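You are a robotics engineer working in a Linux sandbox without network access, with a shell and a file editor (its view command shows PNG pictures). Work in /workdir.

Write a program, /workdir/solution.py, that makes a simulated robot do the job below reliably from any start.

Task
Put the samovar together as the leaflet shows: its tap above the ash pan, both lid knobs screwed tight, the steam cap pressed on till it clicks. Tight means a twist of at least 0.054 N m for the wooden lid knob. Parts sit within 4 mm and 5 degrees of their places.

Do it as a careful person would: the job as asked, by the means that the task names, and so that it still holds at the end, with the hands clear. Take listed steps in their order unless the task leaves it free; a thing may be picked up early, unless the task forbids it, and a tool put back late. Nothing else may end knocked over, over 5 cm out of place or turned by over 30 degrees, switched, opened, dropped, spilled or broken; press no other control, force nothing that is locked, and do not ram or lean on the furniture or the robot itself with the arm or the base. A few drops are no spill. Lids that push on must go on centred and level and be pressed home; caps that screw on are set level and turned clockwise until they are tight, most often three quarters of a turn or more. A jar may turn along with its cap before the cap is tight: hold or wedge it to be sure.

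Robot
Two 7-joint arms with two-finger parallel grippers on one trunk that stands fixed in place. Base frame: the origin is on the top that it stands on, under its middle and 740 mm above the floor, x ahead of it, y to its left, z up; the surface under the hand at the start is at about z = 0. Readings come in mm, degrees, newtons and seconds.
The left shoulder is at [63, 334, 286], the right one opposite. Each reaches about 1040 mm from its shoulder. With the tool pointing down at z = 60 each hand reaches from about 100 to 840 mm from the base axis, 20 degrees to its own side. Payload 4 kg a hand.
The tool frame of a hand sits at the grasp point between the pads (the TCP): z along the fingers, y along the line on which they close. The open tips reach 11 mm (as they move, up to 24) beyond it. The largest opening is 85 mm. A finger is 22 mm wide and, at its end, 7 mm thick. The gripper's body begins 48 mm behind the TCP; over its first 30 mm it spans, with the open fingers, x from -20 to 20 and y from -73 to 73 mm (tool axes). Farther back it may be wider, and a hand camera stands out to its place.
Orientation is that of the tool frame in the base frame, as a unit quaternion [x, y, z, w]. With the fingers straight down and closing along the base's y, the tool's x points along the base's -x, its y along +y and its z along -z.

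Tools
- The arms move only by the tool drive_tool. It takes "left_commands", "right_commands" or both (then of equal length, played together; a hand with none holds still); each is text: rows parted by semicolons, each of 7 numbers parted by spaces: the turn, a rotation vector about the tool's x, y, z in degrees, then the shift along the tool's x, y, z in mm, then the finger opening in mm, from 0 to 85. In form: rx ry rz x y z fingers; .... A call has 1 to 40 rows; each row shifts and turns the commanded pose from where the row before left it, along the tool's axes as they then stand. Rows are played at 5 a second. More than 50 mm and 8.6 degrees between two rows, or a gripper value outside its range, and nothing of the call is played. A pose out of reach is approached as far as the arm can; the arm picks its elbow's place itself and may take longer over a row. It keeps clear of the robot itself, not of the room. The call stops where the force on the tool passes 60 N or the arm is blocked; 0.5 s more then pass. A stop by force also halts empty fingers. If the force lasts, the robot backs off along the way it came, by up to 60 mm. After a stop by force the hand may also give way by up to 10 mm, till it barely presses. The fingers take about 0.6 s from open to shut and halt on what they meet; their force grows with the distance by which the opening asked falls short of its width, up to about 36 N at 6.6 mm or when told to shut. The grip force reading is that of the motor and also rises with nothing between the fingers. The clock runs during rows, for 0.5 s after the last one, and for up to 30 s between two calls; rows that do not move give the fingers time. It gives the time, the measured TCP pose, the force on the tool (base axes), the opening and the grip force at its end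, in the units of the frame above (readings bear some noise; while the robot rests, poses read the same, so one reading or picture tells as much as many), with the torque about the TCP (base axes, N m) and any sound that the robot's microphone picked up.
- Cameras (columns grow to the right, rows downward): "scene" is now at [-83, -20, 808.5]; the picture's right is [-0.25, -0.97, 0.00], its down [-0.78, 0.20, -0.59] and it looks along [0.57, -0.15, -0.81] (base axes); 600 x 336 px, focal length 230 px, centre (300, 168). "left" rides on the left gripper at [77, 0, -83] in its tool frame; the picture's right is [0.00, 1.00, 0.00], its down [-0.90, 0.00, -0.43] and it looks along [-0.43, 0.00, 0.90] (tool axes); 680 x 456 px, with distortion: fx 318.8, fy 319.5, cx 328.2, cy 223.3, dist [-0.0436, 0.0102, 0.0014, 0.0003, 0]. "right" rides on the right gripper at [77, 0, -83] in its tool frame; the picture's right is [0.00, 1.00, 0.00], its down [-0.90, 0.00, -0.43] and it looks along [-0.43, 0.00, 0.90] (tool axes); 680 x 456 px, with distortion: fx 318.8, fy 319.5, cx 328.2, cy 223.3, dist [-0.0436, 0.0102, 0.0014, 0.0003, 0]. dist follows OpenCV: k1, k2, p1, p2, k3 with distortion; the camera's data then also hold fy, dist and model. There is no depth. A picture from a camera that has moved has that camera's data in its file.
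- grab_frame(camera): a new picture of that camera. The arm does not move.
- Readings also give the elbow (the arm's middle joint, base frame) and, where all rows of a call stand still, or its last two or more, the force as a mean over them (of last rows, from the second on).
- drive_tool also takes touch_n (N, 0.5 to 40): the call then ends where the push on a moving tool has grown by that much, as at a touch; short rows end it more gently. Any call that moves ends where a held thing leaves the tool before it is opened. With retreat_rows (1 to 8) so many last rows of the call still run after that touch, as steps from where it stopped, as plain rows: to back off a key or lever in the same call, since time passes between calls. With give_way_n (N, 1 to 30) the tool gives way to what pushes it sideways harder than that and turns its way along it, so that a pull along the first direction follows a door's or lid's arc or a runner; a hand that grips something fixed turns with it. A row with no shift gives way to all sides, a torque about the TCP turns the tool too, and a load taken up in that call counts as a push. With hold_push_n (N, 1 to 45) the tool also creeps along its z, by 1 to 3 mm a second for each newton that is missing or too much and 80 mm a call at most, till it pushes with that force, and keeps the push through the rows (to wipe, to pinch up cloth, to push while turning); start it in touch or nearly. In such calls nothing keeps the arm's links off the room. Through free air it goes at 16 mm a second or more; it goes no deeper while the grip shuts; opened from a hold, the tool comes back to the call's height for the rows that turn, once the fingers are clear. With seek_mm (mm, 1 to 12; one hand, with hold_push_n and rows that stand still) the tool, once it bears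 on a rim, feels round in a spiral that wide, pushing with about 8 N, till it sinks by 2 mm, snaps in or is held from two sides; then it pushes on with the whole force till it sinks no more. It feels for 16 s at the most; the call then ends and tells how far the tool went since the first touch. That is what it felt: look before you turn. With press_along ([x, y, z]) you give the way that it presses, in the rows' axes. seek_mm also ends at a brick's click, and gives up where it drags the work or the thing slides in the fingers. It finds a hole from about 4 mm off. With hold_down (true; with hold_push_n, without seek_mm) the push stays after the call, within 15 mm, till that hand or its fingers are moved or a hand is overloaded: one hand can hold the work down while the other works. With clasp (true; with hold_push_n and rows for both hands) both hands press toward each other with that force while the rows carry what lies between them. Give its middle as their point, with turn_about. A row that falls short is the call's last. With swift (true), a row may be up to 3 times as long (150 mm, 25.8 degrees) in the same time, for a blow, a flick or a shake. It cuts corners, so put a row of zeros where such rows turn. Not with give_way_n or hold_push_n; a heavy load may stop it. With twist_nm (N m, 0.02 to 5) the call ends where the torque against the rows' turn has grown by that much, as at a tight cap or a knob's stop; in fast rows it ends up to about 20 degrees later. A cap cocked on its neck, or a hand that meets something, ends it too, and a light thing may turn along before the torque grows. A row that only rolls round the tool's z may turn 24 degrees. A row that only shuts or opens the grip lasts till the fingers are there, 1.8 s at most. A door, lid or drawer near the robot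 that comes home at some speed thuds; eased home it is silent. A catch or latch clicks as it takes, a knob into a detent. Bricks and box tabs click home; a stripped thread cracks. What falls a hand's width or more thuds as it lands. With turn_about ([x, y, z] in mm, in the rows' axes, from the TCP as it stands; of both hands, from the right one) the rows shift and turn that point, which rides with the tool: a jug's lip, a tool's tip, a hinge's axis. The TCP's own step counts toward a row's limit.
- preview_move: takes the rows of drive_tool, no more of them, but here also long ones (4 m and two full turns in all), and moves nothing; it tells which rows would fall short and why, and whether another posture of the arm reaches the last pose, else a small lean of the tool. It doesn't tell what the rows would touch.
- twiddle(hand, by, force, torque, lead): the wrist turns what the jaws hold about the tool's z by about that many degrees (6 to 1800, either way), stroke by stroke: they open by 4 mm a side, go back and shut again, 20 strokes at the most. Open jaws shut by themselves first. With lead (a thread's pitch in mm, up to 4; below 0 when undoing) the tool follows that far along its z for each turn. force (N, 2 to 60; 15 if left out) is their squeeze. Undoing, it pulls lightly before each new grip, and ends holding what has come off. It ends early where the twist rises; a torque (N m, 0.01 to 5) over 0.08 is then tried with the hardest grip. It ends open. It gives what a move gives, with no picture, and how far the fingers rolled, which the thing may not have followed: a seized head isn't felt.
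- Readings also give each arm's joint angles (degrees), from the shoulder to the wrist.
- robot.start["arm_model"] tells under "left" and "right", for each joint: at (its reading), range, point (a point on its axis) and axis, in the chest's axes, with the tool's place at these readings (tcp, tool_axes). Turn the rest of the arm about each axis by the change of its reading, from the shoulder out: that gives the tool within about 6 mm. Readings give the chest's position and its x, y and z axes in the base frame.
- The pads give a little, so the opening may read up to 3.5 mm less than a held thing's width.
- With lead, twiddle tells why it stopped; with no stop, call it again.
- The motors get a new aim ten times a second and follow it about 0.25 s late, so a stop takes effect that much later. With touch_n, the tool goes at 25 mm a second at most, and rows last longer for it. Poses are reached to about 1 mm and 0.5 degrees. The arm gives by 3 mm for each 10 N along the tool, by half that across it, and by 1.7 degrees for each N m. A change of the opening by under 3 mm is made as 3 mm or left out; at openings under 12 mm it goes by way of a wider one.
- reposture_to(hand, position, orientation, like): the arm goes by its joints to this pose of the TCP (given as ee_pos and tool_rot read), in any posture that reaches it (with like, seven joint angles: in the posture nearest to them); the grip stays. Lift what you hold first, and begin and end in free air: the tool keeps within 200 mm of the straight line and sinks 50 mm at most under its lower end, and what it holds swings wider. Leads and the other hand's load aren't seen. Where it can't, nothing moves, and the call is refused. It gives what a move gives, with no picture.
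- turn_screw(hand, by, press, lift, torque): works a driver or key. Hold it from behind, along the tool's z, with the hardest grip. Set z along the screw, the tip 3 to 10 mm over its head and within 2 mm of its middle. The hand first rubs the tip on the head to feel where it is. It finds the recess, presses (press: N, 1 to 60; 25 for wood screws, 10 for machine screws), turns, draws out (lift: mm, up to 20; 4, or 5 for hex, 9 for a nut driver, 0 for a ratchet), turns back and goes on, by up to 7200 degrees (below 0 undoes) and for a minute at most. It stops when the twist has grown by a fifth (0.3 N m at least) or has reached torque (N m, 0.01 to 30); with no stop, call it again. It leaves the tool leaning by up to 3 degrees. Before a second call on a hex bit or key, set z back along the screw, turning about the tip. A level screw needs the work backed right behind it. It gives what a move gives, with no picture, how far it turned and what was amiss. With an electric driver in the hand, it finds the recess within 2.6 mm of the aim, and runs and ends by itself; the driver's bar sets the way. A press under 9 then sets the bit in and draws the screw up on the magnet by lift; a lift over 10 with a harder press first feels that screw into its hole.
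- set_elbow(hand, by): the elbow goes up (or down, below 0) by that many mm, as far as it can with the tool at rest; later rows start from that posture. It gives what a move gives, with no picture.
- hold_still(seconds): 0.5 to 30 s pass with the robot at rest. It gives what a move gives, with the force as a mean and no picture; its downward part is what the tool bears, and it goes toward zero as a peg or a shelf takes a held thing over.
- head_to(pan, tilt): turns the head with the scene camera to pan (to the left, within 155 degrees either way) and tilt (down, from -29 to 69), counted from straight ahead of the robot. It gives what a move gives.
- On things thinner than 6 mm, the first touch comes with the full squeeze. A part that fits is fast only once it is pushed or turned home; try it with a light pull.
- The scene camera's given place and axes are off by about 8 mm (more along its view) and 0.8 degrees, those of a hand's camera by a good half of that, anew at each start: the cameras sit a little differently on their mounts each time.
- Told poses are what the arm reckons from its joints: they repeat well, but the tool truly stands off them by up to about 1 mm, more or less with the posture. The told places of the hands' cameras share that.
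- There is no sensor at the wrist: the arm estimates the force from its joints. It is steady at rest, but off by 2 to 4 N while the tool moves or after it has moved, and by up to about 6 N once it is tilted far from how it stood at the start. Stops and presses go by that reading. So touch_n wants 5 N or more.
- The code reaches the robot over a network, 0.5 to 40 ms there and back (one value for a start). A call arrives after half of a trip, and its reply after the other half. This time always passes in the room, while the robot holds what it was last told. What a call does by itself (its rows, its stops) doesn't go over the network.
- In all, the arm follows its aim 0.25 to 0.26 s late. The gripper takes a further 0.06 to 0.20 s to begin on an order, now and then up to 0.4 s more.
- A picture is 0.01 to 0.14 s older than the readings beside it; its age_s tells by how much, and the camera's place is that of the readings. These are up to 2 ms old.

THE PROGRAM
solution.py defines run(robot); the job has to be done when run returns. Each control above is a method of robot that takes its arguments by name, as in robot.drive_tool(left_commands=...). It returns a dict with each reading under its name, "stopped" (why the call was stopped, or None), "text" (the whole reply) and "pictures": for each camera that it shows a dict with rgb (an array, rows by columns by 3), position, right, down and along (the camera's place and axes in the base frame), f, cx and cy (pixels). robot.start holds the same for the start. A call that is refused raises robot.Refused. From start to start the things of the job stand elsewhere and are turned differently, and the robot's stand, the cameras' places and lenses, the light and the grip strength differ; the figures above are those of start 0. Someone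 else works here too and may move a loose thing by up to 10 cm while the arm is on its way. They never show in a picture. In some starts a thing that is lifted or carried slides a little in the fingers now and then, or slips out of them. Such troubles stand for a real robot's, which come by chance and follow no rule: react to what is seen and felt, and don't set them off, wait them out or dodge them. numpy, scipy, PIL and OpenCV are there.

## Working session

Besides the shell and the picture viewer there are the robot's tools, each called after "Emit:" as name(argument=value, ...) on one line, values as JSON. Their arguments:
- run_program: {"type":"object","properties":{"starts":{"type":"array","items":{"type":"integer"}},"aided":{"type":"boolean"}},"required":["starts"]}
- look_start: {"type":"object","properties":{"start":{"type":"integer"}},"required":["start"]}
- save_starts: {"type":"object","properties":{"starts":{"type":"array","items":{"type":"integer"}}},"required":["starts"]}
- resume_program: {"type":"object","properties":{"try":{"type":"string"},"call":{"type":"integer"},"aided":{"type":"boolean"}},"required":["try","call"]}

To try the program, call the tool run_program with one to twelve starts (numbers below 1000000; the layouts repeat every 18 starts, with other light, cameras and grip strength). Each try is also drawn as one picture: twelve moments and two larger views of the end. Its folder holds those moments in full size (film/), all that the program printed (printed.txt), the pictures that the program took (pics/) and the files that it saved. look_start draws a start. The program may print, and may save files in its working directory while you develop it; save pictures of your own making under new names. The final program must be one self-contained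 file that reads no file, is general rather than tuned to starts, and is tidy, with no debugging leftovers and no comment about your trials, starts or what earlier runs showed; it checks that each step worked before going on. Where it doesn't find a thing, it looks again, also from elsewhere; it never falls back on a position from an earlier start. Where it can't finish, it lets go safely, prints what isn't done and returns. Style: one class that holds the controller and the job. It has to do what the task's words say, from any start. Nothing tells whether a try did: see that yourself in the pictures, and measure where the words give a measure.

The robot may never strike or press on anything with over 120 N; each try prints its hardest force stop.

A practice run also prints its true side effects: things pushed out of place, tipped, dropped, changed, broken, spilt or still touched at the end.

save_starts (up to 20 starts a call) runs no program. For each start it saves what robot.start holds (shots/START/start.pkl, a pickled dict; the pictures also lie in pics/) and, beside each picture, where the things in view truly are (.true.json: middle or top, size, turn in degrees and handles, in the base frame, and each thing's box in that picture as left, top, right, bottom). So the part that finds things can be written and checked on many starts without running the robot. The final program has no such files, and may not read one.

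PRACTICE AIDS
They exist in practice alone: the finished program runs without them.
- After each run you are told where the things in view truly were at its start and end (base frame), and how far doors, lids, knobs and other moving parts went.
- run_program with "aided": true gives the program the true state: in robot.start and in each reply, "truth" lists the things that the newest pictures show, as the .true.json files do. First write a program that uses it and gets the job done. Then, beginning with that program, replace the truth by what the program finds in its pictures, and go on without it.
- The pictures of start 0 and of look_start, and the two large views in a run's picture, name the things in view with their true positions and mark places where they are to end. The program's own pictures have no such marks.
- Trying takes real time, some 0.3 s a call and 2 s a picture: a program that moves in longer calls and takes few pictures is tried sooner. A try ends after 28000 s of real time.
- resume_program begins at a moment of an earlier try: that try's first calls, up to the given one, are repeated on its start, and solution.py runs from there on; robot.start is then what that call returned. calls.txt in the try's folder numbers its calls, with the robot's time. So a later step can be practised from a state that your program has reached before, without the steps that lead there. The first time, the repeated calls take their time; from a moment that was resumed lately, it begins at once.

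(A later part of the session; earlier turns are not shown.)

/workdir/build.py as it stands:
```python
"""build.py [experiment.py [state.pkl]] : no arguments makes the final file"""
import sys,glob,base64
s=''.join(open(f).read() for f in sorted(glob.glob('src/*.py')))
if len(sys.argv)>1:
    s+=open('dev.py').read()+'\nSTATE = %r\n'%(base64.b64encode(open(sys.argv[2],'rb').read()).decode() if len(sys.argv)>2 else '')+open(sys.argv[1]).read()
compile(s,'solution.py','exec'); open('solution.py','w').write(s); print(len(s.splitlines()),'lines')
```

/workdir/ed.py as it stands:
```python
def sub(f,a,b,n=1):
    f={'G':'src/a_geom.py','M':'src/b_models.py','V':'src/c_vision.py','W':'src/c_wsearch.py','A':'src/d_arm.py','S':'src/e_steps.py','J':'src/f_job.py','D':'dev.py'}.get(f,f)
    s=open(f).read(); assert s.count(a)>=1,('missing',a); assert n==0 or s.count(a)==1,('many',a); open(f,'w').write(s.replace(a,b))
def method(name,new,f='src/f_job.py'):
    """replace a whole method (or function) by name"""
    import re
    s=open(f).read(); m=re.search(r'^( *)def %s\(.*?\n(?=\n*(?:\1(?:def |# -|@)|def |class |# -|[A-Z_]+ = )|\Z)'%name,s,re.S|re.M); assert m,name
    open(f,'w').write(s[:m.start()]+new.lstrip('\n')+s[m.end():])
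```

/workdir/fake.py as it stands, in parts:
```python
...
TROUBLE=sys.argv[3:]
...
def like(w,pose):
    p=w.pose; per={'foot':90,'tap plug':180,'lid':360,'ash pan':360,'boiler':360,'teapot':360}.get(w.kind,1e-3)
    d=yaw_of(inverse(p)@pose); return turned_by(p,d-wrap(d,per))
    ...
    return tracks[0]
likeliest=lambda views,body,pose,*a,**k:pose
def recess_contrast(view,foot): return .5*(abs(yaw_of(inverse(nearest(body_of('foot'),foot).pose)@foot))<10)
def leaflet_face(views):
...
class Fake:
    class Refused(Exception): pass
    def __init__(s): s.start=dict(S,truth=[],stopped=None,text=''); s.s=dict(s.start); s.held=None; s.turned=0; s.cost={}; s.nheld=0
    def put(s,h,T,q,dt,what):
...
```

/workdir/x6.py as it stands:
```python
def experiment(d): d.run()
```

```bash
cd /workdir; python - <<'E'
from ed import *
sub('fake.py',"likeliest=lambda views,body,pose,*a,**k:pose","likeliest=lambda views,body,pose,*a,**k:pose\nfacing=lambda views,kind,pose:pose")
sub('fake.py',"per={'foot':90,","per={'grate':36,'foot':90,")
sub('fake.py',"s.start=dict(S,truth=[],","s.start=dict(S,truth=truth*('truth' in TROUBLE),")
E
(python build.py x7.py; timeout 300 python fake.py 0 quiet truth 2>&1 | tail -5); python build.py x6.py; timeout 280 python fake.py 0 quiet 2>&1 | tail -5
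```

```text
1699 lines
  File "<string>", line 1573, in call
  File "/workdir/fake.py", line 60, in drive_tool
AssertionError: [0.0, 0.0, 0.0, -20.0, -34.64, -0.0, 90.6]

0 sim 195 {'drive': 66, 'roll': 49, 'reposture': 79} cpu 8
1659 lines
The samovar is assembled.
0 sim 781 {'drive': 354, 'roll': 59, 'reposture': 130, 'twiddle': 238} cpu 17
```

```bash
cd /workdir && cat x7.py && wc -l src/*.py dev.py
```

```text
def experiment(d):
    import random
    rng = random.Random(int(abs(d.state['right_ee_pos'][0] * 10 + d.state['left_ee_pos'][1] * 7 + d.state['left_ee_pos'][0] * 1000)))
    d.survey(); d.front_known = True
    board = [t for s in d.shots for t in s['truth'] if t['name'] == 'boiler board'][0]; bx, by = board['centre'][:2]; d.say('board', board)
    flat = [(x, y) for x in (610, 670) for y in (by + 200, by + 262, by + 324)] + [(x, y) for x in (290,) for y in (by - 60, by + 10, by + 80, by + 150, by + 220)] + [(bx + 110, by - 100)]
    edges = [(bx - 160, by + 90), (bx - 100, by + 160), (bx + 20, by + 160), (bx - 160, by - 30)]
    steps = {s.name: s for s in STEPS}; out = []
    for name in ('tap plug', 'flue pipe', 'left knob', 'right knob', 'steam cap', 'crown', 'strainer', 'teapot lid', 'teapot'):
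        step, part = steps[name], d.parts[name]
        h, v, edge = rng.choice((35, 35, 80, 160, 280)), rng.choice((0, 100, 200, 200)), rng.random() < 0.2
        try:
            if part.lost: continue
            obst = d.obstacles(part); R = np.ptp(part.body.rough[:, 0]) / 2
            spots = [np.array(p) + [rng.uniform(-3, 3), rng.uniform(-3, 3)] for p in (edges if edge else []) + rng.sample(flat, len(flat))]
            for n, p in enumerate(spots):
                if obst.query([[*p, z] for z in (10, 40, 80)])[0].min() < R + 22: continue
                spot = upright((*p, 8 + h), yaw_of(part.pose)); plan = d.plan(step, part.pose, spot, 20 * UP)
                if plan: break
            else: d.say('no spot', name); continue
            edge = edge and n < 4; hand = plan.hand
            d.take(step, plan); d.lift()
            over = turned_by(spot, plan.spin) @ inverse(d.held.pose)
            fall = 0.3 + np.sqrt(2 * (h + 8) / 9810); way = np.array([1., 0, 0]) if p[0] > 450 else np.array([0, 1., 0])
            d.travel(hand, moved(over, -way * v * (0.4 + fall - 0.25))); d.look(hand)
            sh = over[:3, :3].T @ way * v / 5; w = d.held.grip.release + 6; d.held = None
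            d.state = d.robot.drive_tool(**{hand + '_commands': ';'.join('0 0 0 %.2f %.2f %.2f %.1f' % (*sh * (k < 5), 0 if k < 2 else w) for k in range(9))}); d.opening[hand] = w; d.aim[hand] = d.tool(hand)
            heard = re.findall(r'heard: (.*)', d.state['text'])
            d.glide(hand, raised(d.aim[hand], max(0, 230 - d.aim[hand][2, 3])) if d.aim[hand][2, 3] < 230 else d.aim[hand], 20); d.look(hand)
            ts = [t for t in d.robot.truth if TRUE.get(t['name']) == part.kind]
            t = min(ts, key=lambda t: np.linalg.norm(np.array(t['centre'][:2]) - p)) if ts else None
            d.say('DROP', name, 'h', h, 'v', v, 'edge' * edge, heard, t and ((np.array(t['centre'][:2]) - p).round(), 'z', t['foot_top_z'], 'tilt', t['tilt']))
            if t: part.pose = upright((*t['centre'][:2], t['foot_top_z'][0]), t['yaw'])
            else: part.lost = True
        except Setback as e:
            d.say('SETBACK', name, e)
            if d.held: d.recover()
            d.look(hand); d.say('AFTER', name, [(t['centre'], t['tilt']) for t in d.robot.truth if TRUE.get(t['name']) == part.kind]); part.lost = True
        d.dump()
    for spot in ((600, by + 260), (330, by + 60), (450, by + 120)): d.look_all_round('right', np.array(spot))
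    d.mark()
  221 src/a_geom.py
  132 src/b_models.py
  195 src/c_vision.py
  139 src/c_wsearch.py
   85 src/d_arm.py
   59 src/e_steps.py
  723 src/f_job.py
  102 dev.py
 1656 total
```

```bash
cd /workdir && cat src/a_geom.py src/b_models.py
```

```text
"""Assemble the samovar: find each part by its 3-D edge model, carry it, seat it, check it."""
import re
from functools import lru_cache, partial
from itertools import accumulate, combinations, islice, product
from types import SimpleNamespace as Record

import cv2
import numpy as np
from scipy.ndimage import binary_erosion
from scipy.spatial import cKDTree
from scipy.spatial.transform import Rotation

UP = np.array([0.0, 0.0, 1.0])


# ---------------------------------------------------------------- poses (4 x 4, mm and degrees)

def unit(v):
    return v / np.maximum(np.linalg.norm(v, axis=-1, keepdims=True), 1e-9)


def wrap(angle, period=360):
    return (angle + period / 2) % period - period / 2


def frame(at=(0, 0, 0), turn=(0, 0, 0)):
    """The pose at a point, turned by a rotation vector."""
    pose = np.eye(4)
    pose[:3, :3] = Rotation.from_rotvec(np.radians(turn)).as_matrix()
    pose[:3, 3] = at
    return pose


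def upright(at, yaw):
    return frame(at, (0, 0, yaw))


def inverse(pose):
    return np.linalg.inv(pose)


def carry(pose, points):
    return np.asarray(points, float) @ pose[:3, :3].T + pose[:3, 3]


def turn_of(pose):
    return Rotation.from_matrix(pose[:3, :3]).as_rotvec(degrees=True)


def yaw_of(pose):
    return np.degrees(np.arctan2(pose[1, 0] - pose[0, 1], pose[0, 0] + pose[1, 1]))


def tilt_of(pose):
    return np.degrees(np.arccos(np.clip(pose[2, 2], -1, 1)))


def moved(pose, shift=(0, 0, 0), turn=(0, 0, 0)):
    """The pose shifted along, and turned in place about, the axes of the outer frame."""
    out = frame(turn=turn) @ pose
    out[:3, 3] = pose[:3, 3] + shift
    return out


def raised(pose, height):
    return moved(pose, UP * height)


def turned_by(pose, yaw):
    """The pose turned about its own z."""
    return pose @ upright((0, 0, 0), yaw)


def distance(a, b):
    return np.linalg.norm((a - b)[:3, 3])


def aimed(at, axis):
    """A pose at a point whose z runs along the axis."""
    axis = unit(np.asarray(axis, float))
    hinge = np.cross(UP, axis)
    angle = np.degrees(np.arctan2(np.linalg.norm(hinge), axis[2]))
    return frame(at, unit(hinge + [1e-7, 0, 0]) * angle)


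# ---------------------------------------------------------------- shapes
# A shape lists samples of its edges (point, tangent, the normals of the two faces that meet there,
# and how plainly the edge shows when it is no outline) and can tell which points lie inside it.

def spaced(a, b, step=2.0):
    count = max(1, int(round(np.linalg.norm(b - a) / step)))
    return a + (b - a) * ((np.arange(count) + 0.5) / count)[:, None]


def edge_rows(points, tangent, first, second, crease):
    rows = np.empty((len(points), 13))
    rows[:, 0:3], rows[:, 3:6], rows[:, 6:9], rows[:, 9:12], rows[:, 12] = points, tangent, first, second, crease
    return rows


def area_test(outline):
    """A test for points lying within a plane outline."""
    low = outline.min(0) - 1
    size = ((outline.max(0) + 1 - low) * 4).astype(int)
    mask = np.zeros(size[::-1] + 1, np.uint8)
    cv2.fillPoly(mask, [np.round((outline - low) * 4).astype(np.int32)], 1)
    return lambda u, v: mask[np.clip(np.round((v - low[1]) * 4), 0, size[1]).astype(int),
                             np.clip(np.round((u - low[0]) * 4), 0, size[0]).astype(int)] > 0


def placed(rows, inside, pose):
    rows = rows.copy()
    rows[:, :12] = (rows[:, :12].reshape(-1, 3) @ pose[:3, :3].T).reshape(-1, 12)
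    rows[:, :3] += pose[:3, 3]
    back = inverse(pose)
    return Record(rows=rows, inside=lambda points: inside(carry(back, points)))


def lathe(profile, at=(0, 0, 0), axis=UP, crease=0.3):
    """A turned shape; the profile is a closed line of (radius, height), up the outside and down the inside."""
    profile = np.array(profile, float)
    following = np.roll(profile, -1, axis=0)
    ways = unit(following - profile)
    count = 8 * int(np.clip(profile[:, 0].max() / 3, 3, 16))
    angles = np.arange(count) * 2 * np.pi / count

    def around(radial, height, offset=0.0):
        return np.c_[radial * np.cos(angles + offset), radial * np.sin(angles + offset), np.full(count, height)]

    rows, half = [], np.pi / count
    for start, end, way, before in zip(profile, following, ways, np.roll(ways, 1, axis=0)):
        normal, earlier = (way[1], -way[0]), (before[1], -before[0])
        if start[0] > 0:
            rows.append(edge_rows(around(*start), around(1, 0, np.pi / 2), around(*earlier), around(*normal),
                                  crease * (way @ before < 0.8)))
        if abs(way[1]) > 0.2 and start[0] + end[0] > 0:
            rows += [edge_rows(around(*point), around(*way), around(*normal, -half), around(*normal, half), 0)
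                     for point in spaced(start, end)]
    within = area_test(profile)
    return placed(np.vstack(rows), lambda p: within(np.hypot(p[:, 0], p[:, 1]), p[:, 2]), aimed(at, axis))


def prism(outline, low, high, pose=np.eye(4), crease=0.3):
    """An anticlockwise outline in x and y, drawn out from one height to another."""
    outline = np.array(outline, float)
    corners = np.c_[outline, np.zeros(len(outline))]
    following = np.roll(corners, -1, axis=0)
    normals = np.cross(unit(following - corners), UP)
    rows = []
    for start, end, normal, earlier in zip(corners, following, normals, np.roll(normals, 1, axis=0)):
        rows.append(edge_rows(spaced(start + UP * low, start + UP * high), UP, earlier, normal, crease))
        for height, face in ((low, -UP), (high, UP)):
            rows.append(edge_rows(spaced(start, end) + UP * height, unit(end - start), normal, face, crease))
    within = area_test(outline)
    return placed(np.vstack(rows), lambda p: within(p[:, 0], p[:, 1]) & (p[:, 2] >= low) & (p[:, 2] <= high), pose)


def block(xs, ys, zs, crease=0.3):
    (left, right), (front, back) = sorted(xs), sorted(ys)
    return prism([(left, front), (right, front), (right, back), (left, back)], *zs, crease=crease)


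def marking(outline, pose):
    """A figure drawn on a level face, which lies at the given pose."""
    corners = np.c_[outline, np.full(len(outline), 0.2)]
    rows = [edge_rows(spaced(a, b), unit(b - a), UP, UP, 0.9) for a, b in zip(corners, np.roll(corners, -1, axis=0))]
    return placed(np.vstack(rows), lambda points: np.zeros(len(points), bool), pose)


def rod(*knots):
    """A bent round bar through knots of (x, y, z, radius)."""
    knots, pieces = np.array(knots, float), []
    for a, b in zip(knots, knots[1:]):
        length = np.linalg.norm(b[:3] - a[:3])
        piece = lathe([(0, 0), (a[3], 0), (b[3], length), (0, length)], a[:3], b[:3] - a[:3], crease=0)
        piece.rows = piece.rows[np.abs(piece.rows[:, 3:6] @ unit(b[:3] - a[:3])) > 0.5]
        pieces.append(piece)
    return pieces


def thinned(points, spacing):
    cells = (points // spacing).astype(int) @ [1, 1000, 1000000]
    return points[np.unique(cells, return_index=True)[1]]


def solid(shapes):
    """Shapes joined into one body, with a grid of the millimetre cubes that it fills and points on its skin."""
    rows = np.vstack([shape.rows for shape in shapes])
    owner = np.repeat(np.arange(len(shapes)), [len(shape.rows) for shape in shapes])
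    beside = 0.7 * (rows[:, 6:9] - rows[:, 9:12])
    seam = np.any([(owner != number) & (shape.inside(rows[:, :3] + beside) | shape.inside(rows[:, :3] - beside))
                   for number, shape in enumerate(shapes)], axis=0)
    low = np.floor(rows[:, :3].min(0)) - 2
    filled = np.zeros((rows[:, :3].max(0) - low + 4).astype(int), bool)
    for shape in shapes:
        a = np.maximum((shape.rows[:, :3].min(0) - low - 1).astype(int), 1)
        b = np.minimum((shape.rows[:, :3].max(0) - low + 2).astype(int), np.array(filled.shape) - 1)
        for level in range(a[2], b[2]):
            cells = np.mgrid[a[0]:b[0], a[1]:b[1], level:level + 1].reshape(3, -1).T
            filled[a[0]:b[0], a[1]:b[1], level] |= shape.inside(cells + low + 0.5).reshape((b - a)[:2])
    skin = np.argwhere(filled & ~binary_erosion(filled)) + low + 0.5
    return Record(rows=rows, seam=seam, low=low, filled=filled, skin=thinned(skin, 3), rough=thinned(skin, 12))


def blocked(body, pose, points, eye):
    """Which of the points the body hides from the eye."""
    back = inverse(pose)
    start = carry(back, points) - body.low
    way = unit(carry(back, eye) - body.low - start) + 1e-9
    size = np.array(body.filled.shape)
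    a, b = -start / way, (size - start) / way
    enter = np.maximum(np.minimum(a, b).max(1), 0)
    leave = np.minimum(np.maximum(a, b).min(1), np.linalg.norm(points - eye, axis=1) - 25)
    hidden = leave > enter
    if hidden.any():
        steps = np.arange(0, (leave - enter)[hidden].max(), 1.0)
        along = np.minimum(enter[hidden, None] + steps, leave[hidden, None]).astype(np.float32)
        cells = [np.clip(start[hidden, i, None] + along * way[hidden, i, None], 0, size[i] - 1).astype(np.int16)
                 for i in range(3)]
        hidden[hidden] = body.filled[tuple(cells)].any(1)
    return hidden


# ---------------------------------------------------------------- the kit
# Each part stands on z = 0 of its own frame; in the finished samovar all frames are turned alike,
# with the tap and the ash pan's front towards -y and the teapot's spout towards -x.

def foot_shapes():
    ball = [(0, 0), (5, 0), (9, 5), (9, 10), (6, 14), (0, 14)]
    return [block((-61, 61), (-61, 61), (14, 20)), block((-42, 42), (-42, 42), (44, 48)),
            block((-30.5, 30.5), (30, 42), (20, 44), crease=0),
            lathe([(30, 48), (41, 48), (41, 80), (41.8, 81), (41.8, 82.3), (40.5, 83.6), (38.7, 83.6), (37.4, 82.3),
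                   (37.4, 62), (30, 62)]),
            *[block((side * 30.5, side * 42), (-42, 42), (20, 44)) for side in (-1, 1)],
            *[lathe(ball, (x, y, 0), crease=0) for x in (-51, 51) for y in (-51, 51)]]


def pan_shapes():
    handle = [(0, 0), (4, 0), (4, 6.5), (7.9, 10.4), (7.9, 18.3), (4, 21.4), (0, 21.4)]
    return [block((-29.2, 29.2), (-22.7, 46), (0, 22), crease=0.1), block((-34.6, 34.6), (-25.4, -22.7), (0, 25.4)),
            lathe(handle, (0, -25.4, 13), (0, -1, 0), crease=0)]


def grate_shapes():
    slot = [(12.1, -1.9), (30, -1.9), (30, 1.9), (12.1, 1.9)]
    return [lathe([(0, 0), (36.3, 0), (36.3, 4.6), (3.8, 4.6), (3.8, 11), (7, 14), (7, 25.7), (6, 26.7), (0, 26.7)]),
            *[marking(slot, upright((0, 0, 4.6), yaw)) for yaw in range(0, 360, 36)]]


def boiler_shapes():
    shapes = [lathe([(43, 0), (46, 0), (46, 16), (54, 25), (61.5, 40), (64.4, 60), (65, 80), (64, 100), (60.5, 125),
                     (57.5, 125), (61, 100), (62, 70), (58, 42), (46.5, 17), (24.5, 17), (24.5, 29.5), (22, 29.5),
                     (22, 12), (43, 12)]),
              lathe([(0, 24.5), (9.8, 24.5), (9.8, 50), (6.8, 50), (6.8, 28), (0, 28)], (0, -95, 0)),
              *rod((0, -57, 38.4, 4.9), (0, -86, 38.4, 4.9)),
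              *rod((0, -104, 36.7, 4), (0, -113.5, 34.8, 4), (0, -116.5, 29.5, 4), (0, -116.5, 12, 3.1))]
    for side in (-1, 1):
        grip = [(0, -15), (5, -15), (6, -9), (6, 9), (5, 15), (0, 15)]
        shapes.append(lathe(grip, (side * 88.7, 0, 105.3), (0, 1, 0), crease=0))
        for y in (-20.4, 20.4):
            shapes += rod((side * 60, y, 99, 2.1), (side * 84, y, 105.3, 2.1), (side * 88.7, 0.8 * y, 105.3, 2.1))
    return shapes


def plug_shapes():
    key = [(4.8, 28), (13.9, 38), (10, 47.7), (0, 54), (-10, 47.7), (-13.9, 38), (-4.8, 28)]
    return [lathe([(0, 0), (5.9, 0), (5.9, 21.3), (8.4, 21.3), (8.4, 24), (4.1, 24), (4.1, 28), (0, 28)]),
            prism(key, -2.6, 2.6, frame(turn=(90, 0, 0)))]


def lid_shapes():
    return [lathe([(54, 0), (56.5, 0), (56.5, 6), (61.3, 6), (61.3, 9.1), (57, 12.5), (24.8, 12.5), (24.8, 18.6),
                   (21.7, 18.6), (21.7, 9), (54, 9)]),
            lathe([(0, 12), (4.7, 12), (4.7, 19), (0, 19)], (0, 44, 0)),
            *[lathe([(0, 12), (2.6, 12), (2.6, 21), (0, 21)], (x, 0, 0)) for x in (-47, 47)]]


def teapot_shapes():
    return [lathe([(0, 0), (32, 0), (32, 7), (38, 15), (42.5, 25), (44.3, 35), (43.5, 45), (40.2, 51), (36.2, 56),
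                   (28, 62.5), (26.5, 65.6), (24.3, 65.6), (24.3, 62), (39, 45), (39, 22), (27, 5), (0, 5)],
                  crease=0.15),
            *rod((36, 0, 52, 4), (61, 0, 54.4, 4), (69, 0, 47.2, 4), (68.7, 0, 32.5, 4), (62.8, 0, 25.3, 4),
                 (40, 0, 21.2, 4)),
            *rod((-41, 0, 26, 7.5), (-56.5, 0, 29.9, 6), (-60.4, 0, 40, 5.2), (-63.5, 0, 51.2, 4.4),
                 (-72.8, 0, 60.2, 3.8))]


def turned(*profile, crease=0.3):
    return lambda: [lathe(profile, crease=crease)]


SHAPES = {
    'foot': foot_shapes, 'ash pan': pan_shapes, 'grate': grate_shapes, 'boiler': boiler_shapes, 'tap plug': plug_shapes,
    'lid': lid_shapes, 'teapot': teapot_shapes,
    'flue pipe': turned((18.4, 0), (20.9, 0), (20.9, 13), (26, 13), (26, 17), (20.9, 17), (20.9, 149.8),
                        (18.4, 149.8)),
    'steam cap': turned((0, 0), (7.9, 0), (7.9, 13.2), (3.3, 17.3), (0, 17.3), crease=0),
    'knob': turned((0, 0), (7.2, 0), (10.4, 10), (10.4, 21.5), (6.8, 25.6), (0, 25.6), crease=0),
    'crown': turned((22, 0), (24.6, 0), (24.6, 14.4), (38.3, 31), (38.3, 40.7), (35.7, 40.7), (35.7, 33.7),
                    (27, 33.7), (18.5, 14), (22, 14)),
    'strainer': turned((0, 0), (18.5, 0), (21, 3.7), (22.8, 31.7), (26.9, 31.7), (26.9, 40.6), (20.8, 40.6),
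                       (18, 3), (0, 3)),
    'teapot lid': turned((0, 0), (18.5, 0), (18.5, 6.3), (26, 6.3), (26, 7.6), (18.8, 12.4), (4.5, 16.5), (4.5, 18.5),
                         (6.7, 21), (6.7, 26.8), (3.8, 29.5), (0, 29.5), crease=0),
}


def finger_reach(opening):
    """How far the finger tips stand beyond the TCP."""
    return 24 - 57.2 + np.sqrt(57.2 ** 2 - (opening / 2 - 6) ** 2)


def hand_shapes(opening):
    """The gripper with its camera, in the tool frame."""
    side_on = frame(turn=np.ones(3) * 120 / np.sqrt(3))
    tip, pad = finger_reach(opening), opening / 2
    knuckle = (62 + 0.07 * opening, -68 - 0.28 * opening)

    def link(a, b, half_width):
        a, b = np.array(a), np.array(b)
        along = 7 * unit(b - a)
        across = along[::-1] * [-1, 1]
        corners = [a - along - across, b + along - across, b + along + across, a - along + across]
        return prism(corners, -half_width, half_width, side_on)

    shapes = [prism([(-43, -80), (43, -80), (22, -48), (-22, -48)], -20, 20, side_on),
              lathe([(0, -160), (43, -160), (43, -90), (25, -80), (0, -80)]),
              block((-56, -35), (-22, 22), (-128, -80)), block((40, 84), (-15, 15), (-128, -104)),
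              prism([(-45, -30), (45, -30), (45, -3), (-45, -3)], -18, 18,
                    frame((77, 0, -83), (0, -25.5, 0)) @ side_on)]
    for side in (-1, 1):
        shapes += [block((-11, 11), (side * pad, side * (pad + 7)), (tip - 38, tip)),
                   block((-8.5, 8.5), (side * (pad + 7), side * (pad + 13.5)), (tip - 45, tip - 6)),
                   link((side * (pad + 9), tip - 46), (side * (pad + 26), tip - 52), 13.5),
                   link((side * 13, -84), (side * (pad + 9), tip - 47), 19),
                   link((side * (pad + 26), tip - 52), (side * knuckle[0], knuckle[1]), 13.5)]
    return shapes


@lru_cache(maxsize=None)
def body_of(kind):
    return solid(SHAPES[kind]())


@lru_cache(maxsize=None)
def marks_of(kind):
    """What tells a round part's yaw: all of it but its turned main shape."""
    return solid(SHAPES[kind]()[1:])


@lru_cache(maxsize=6)
def hand_body(opening):
    return solid(hand_shapes(opening))
```

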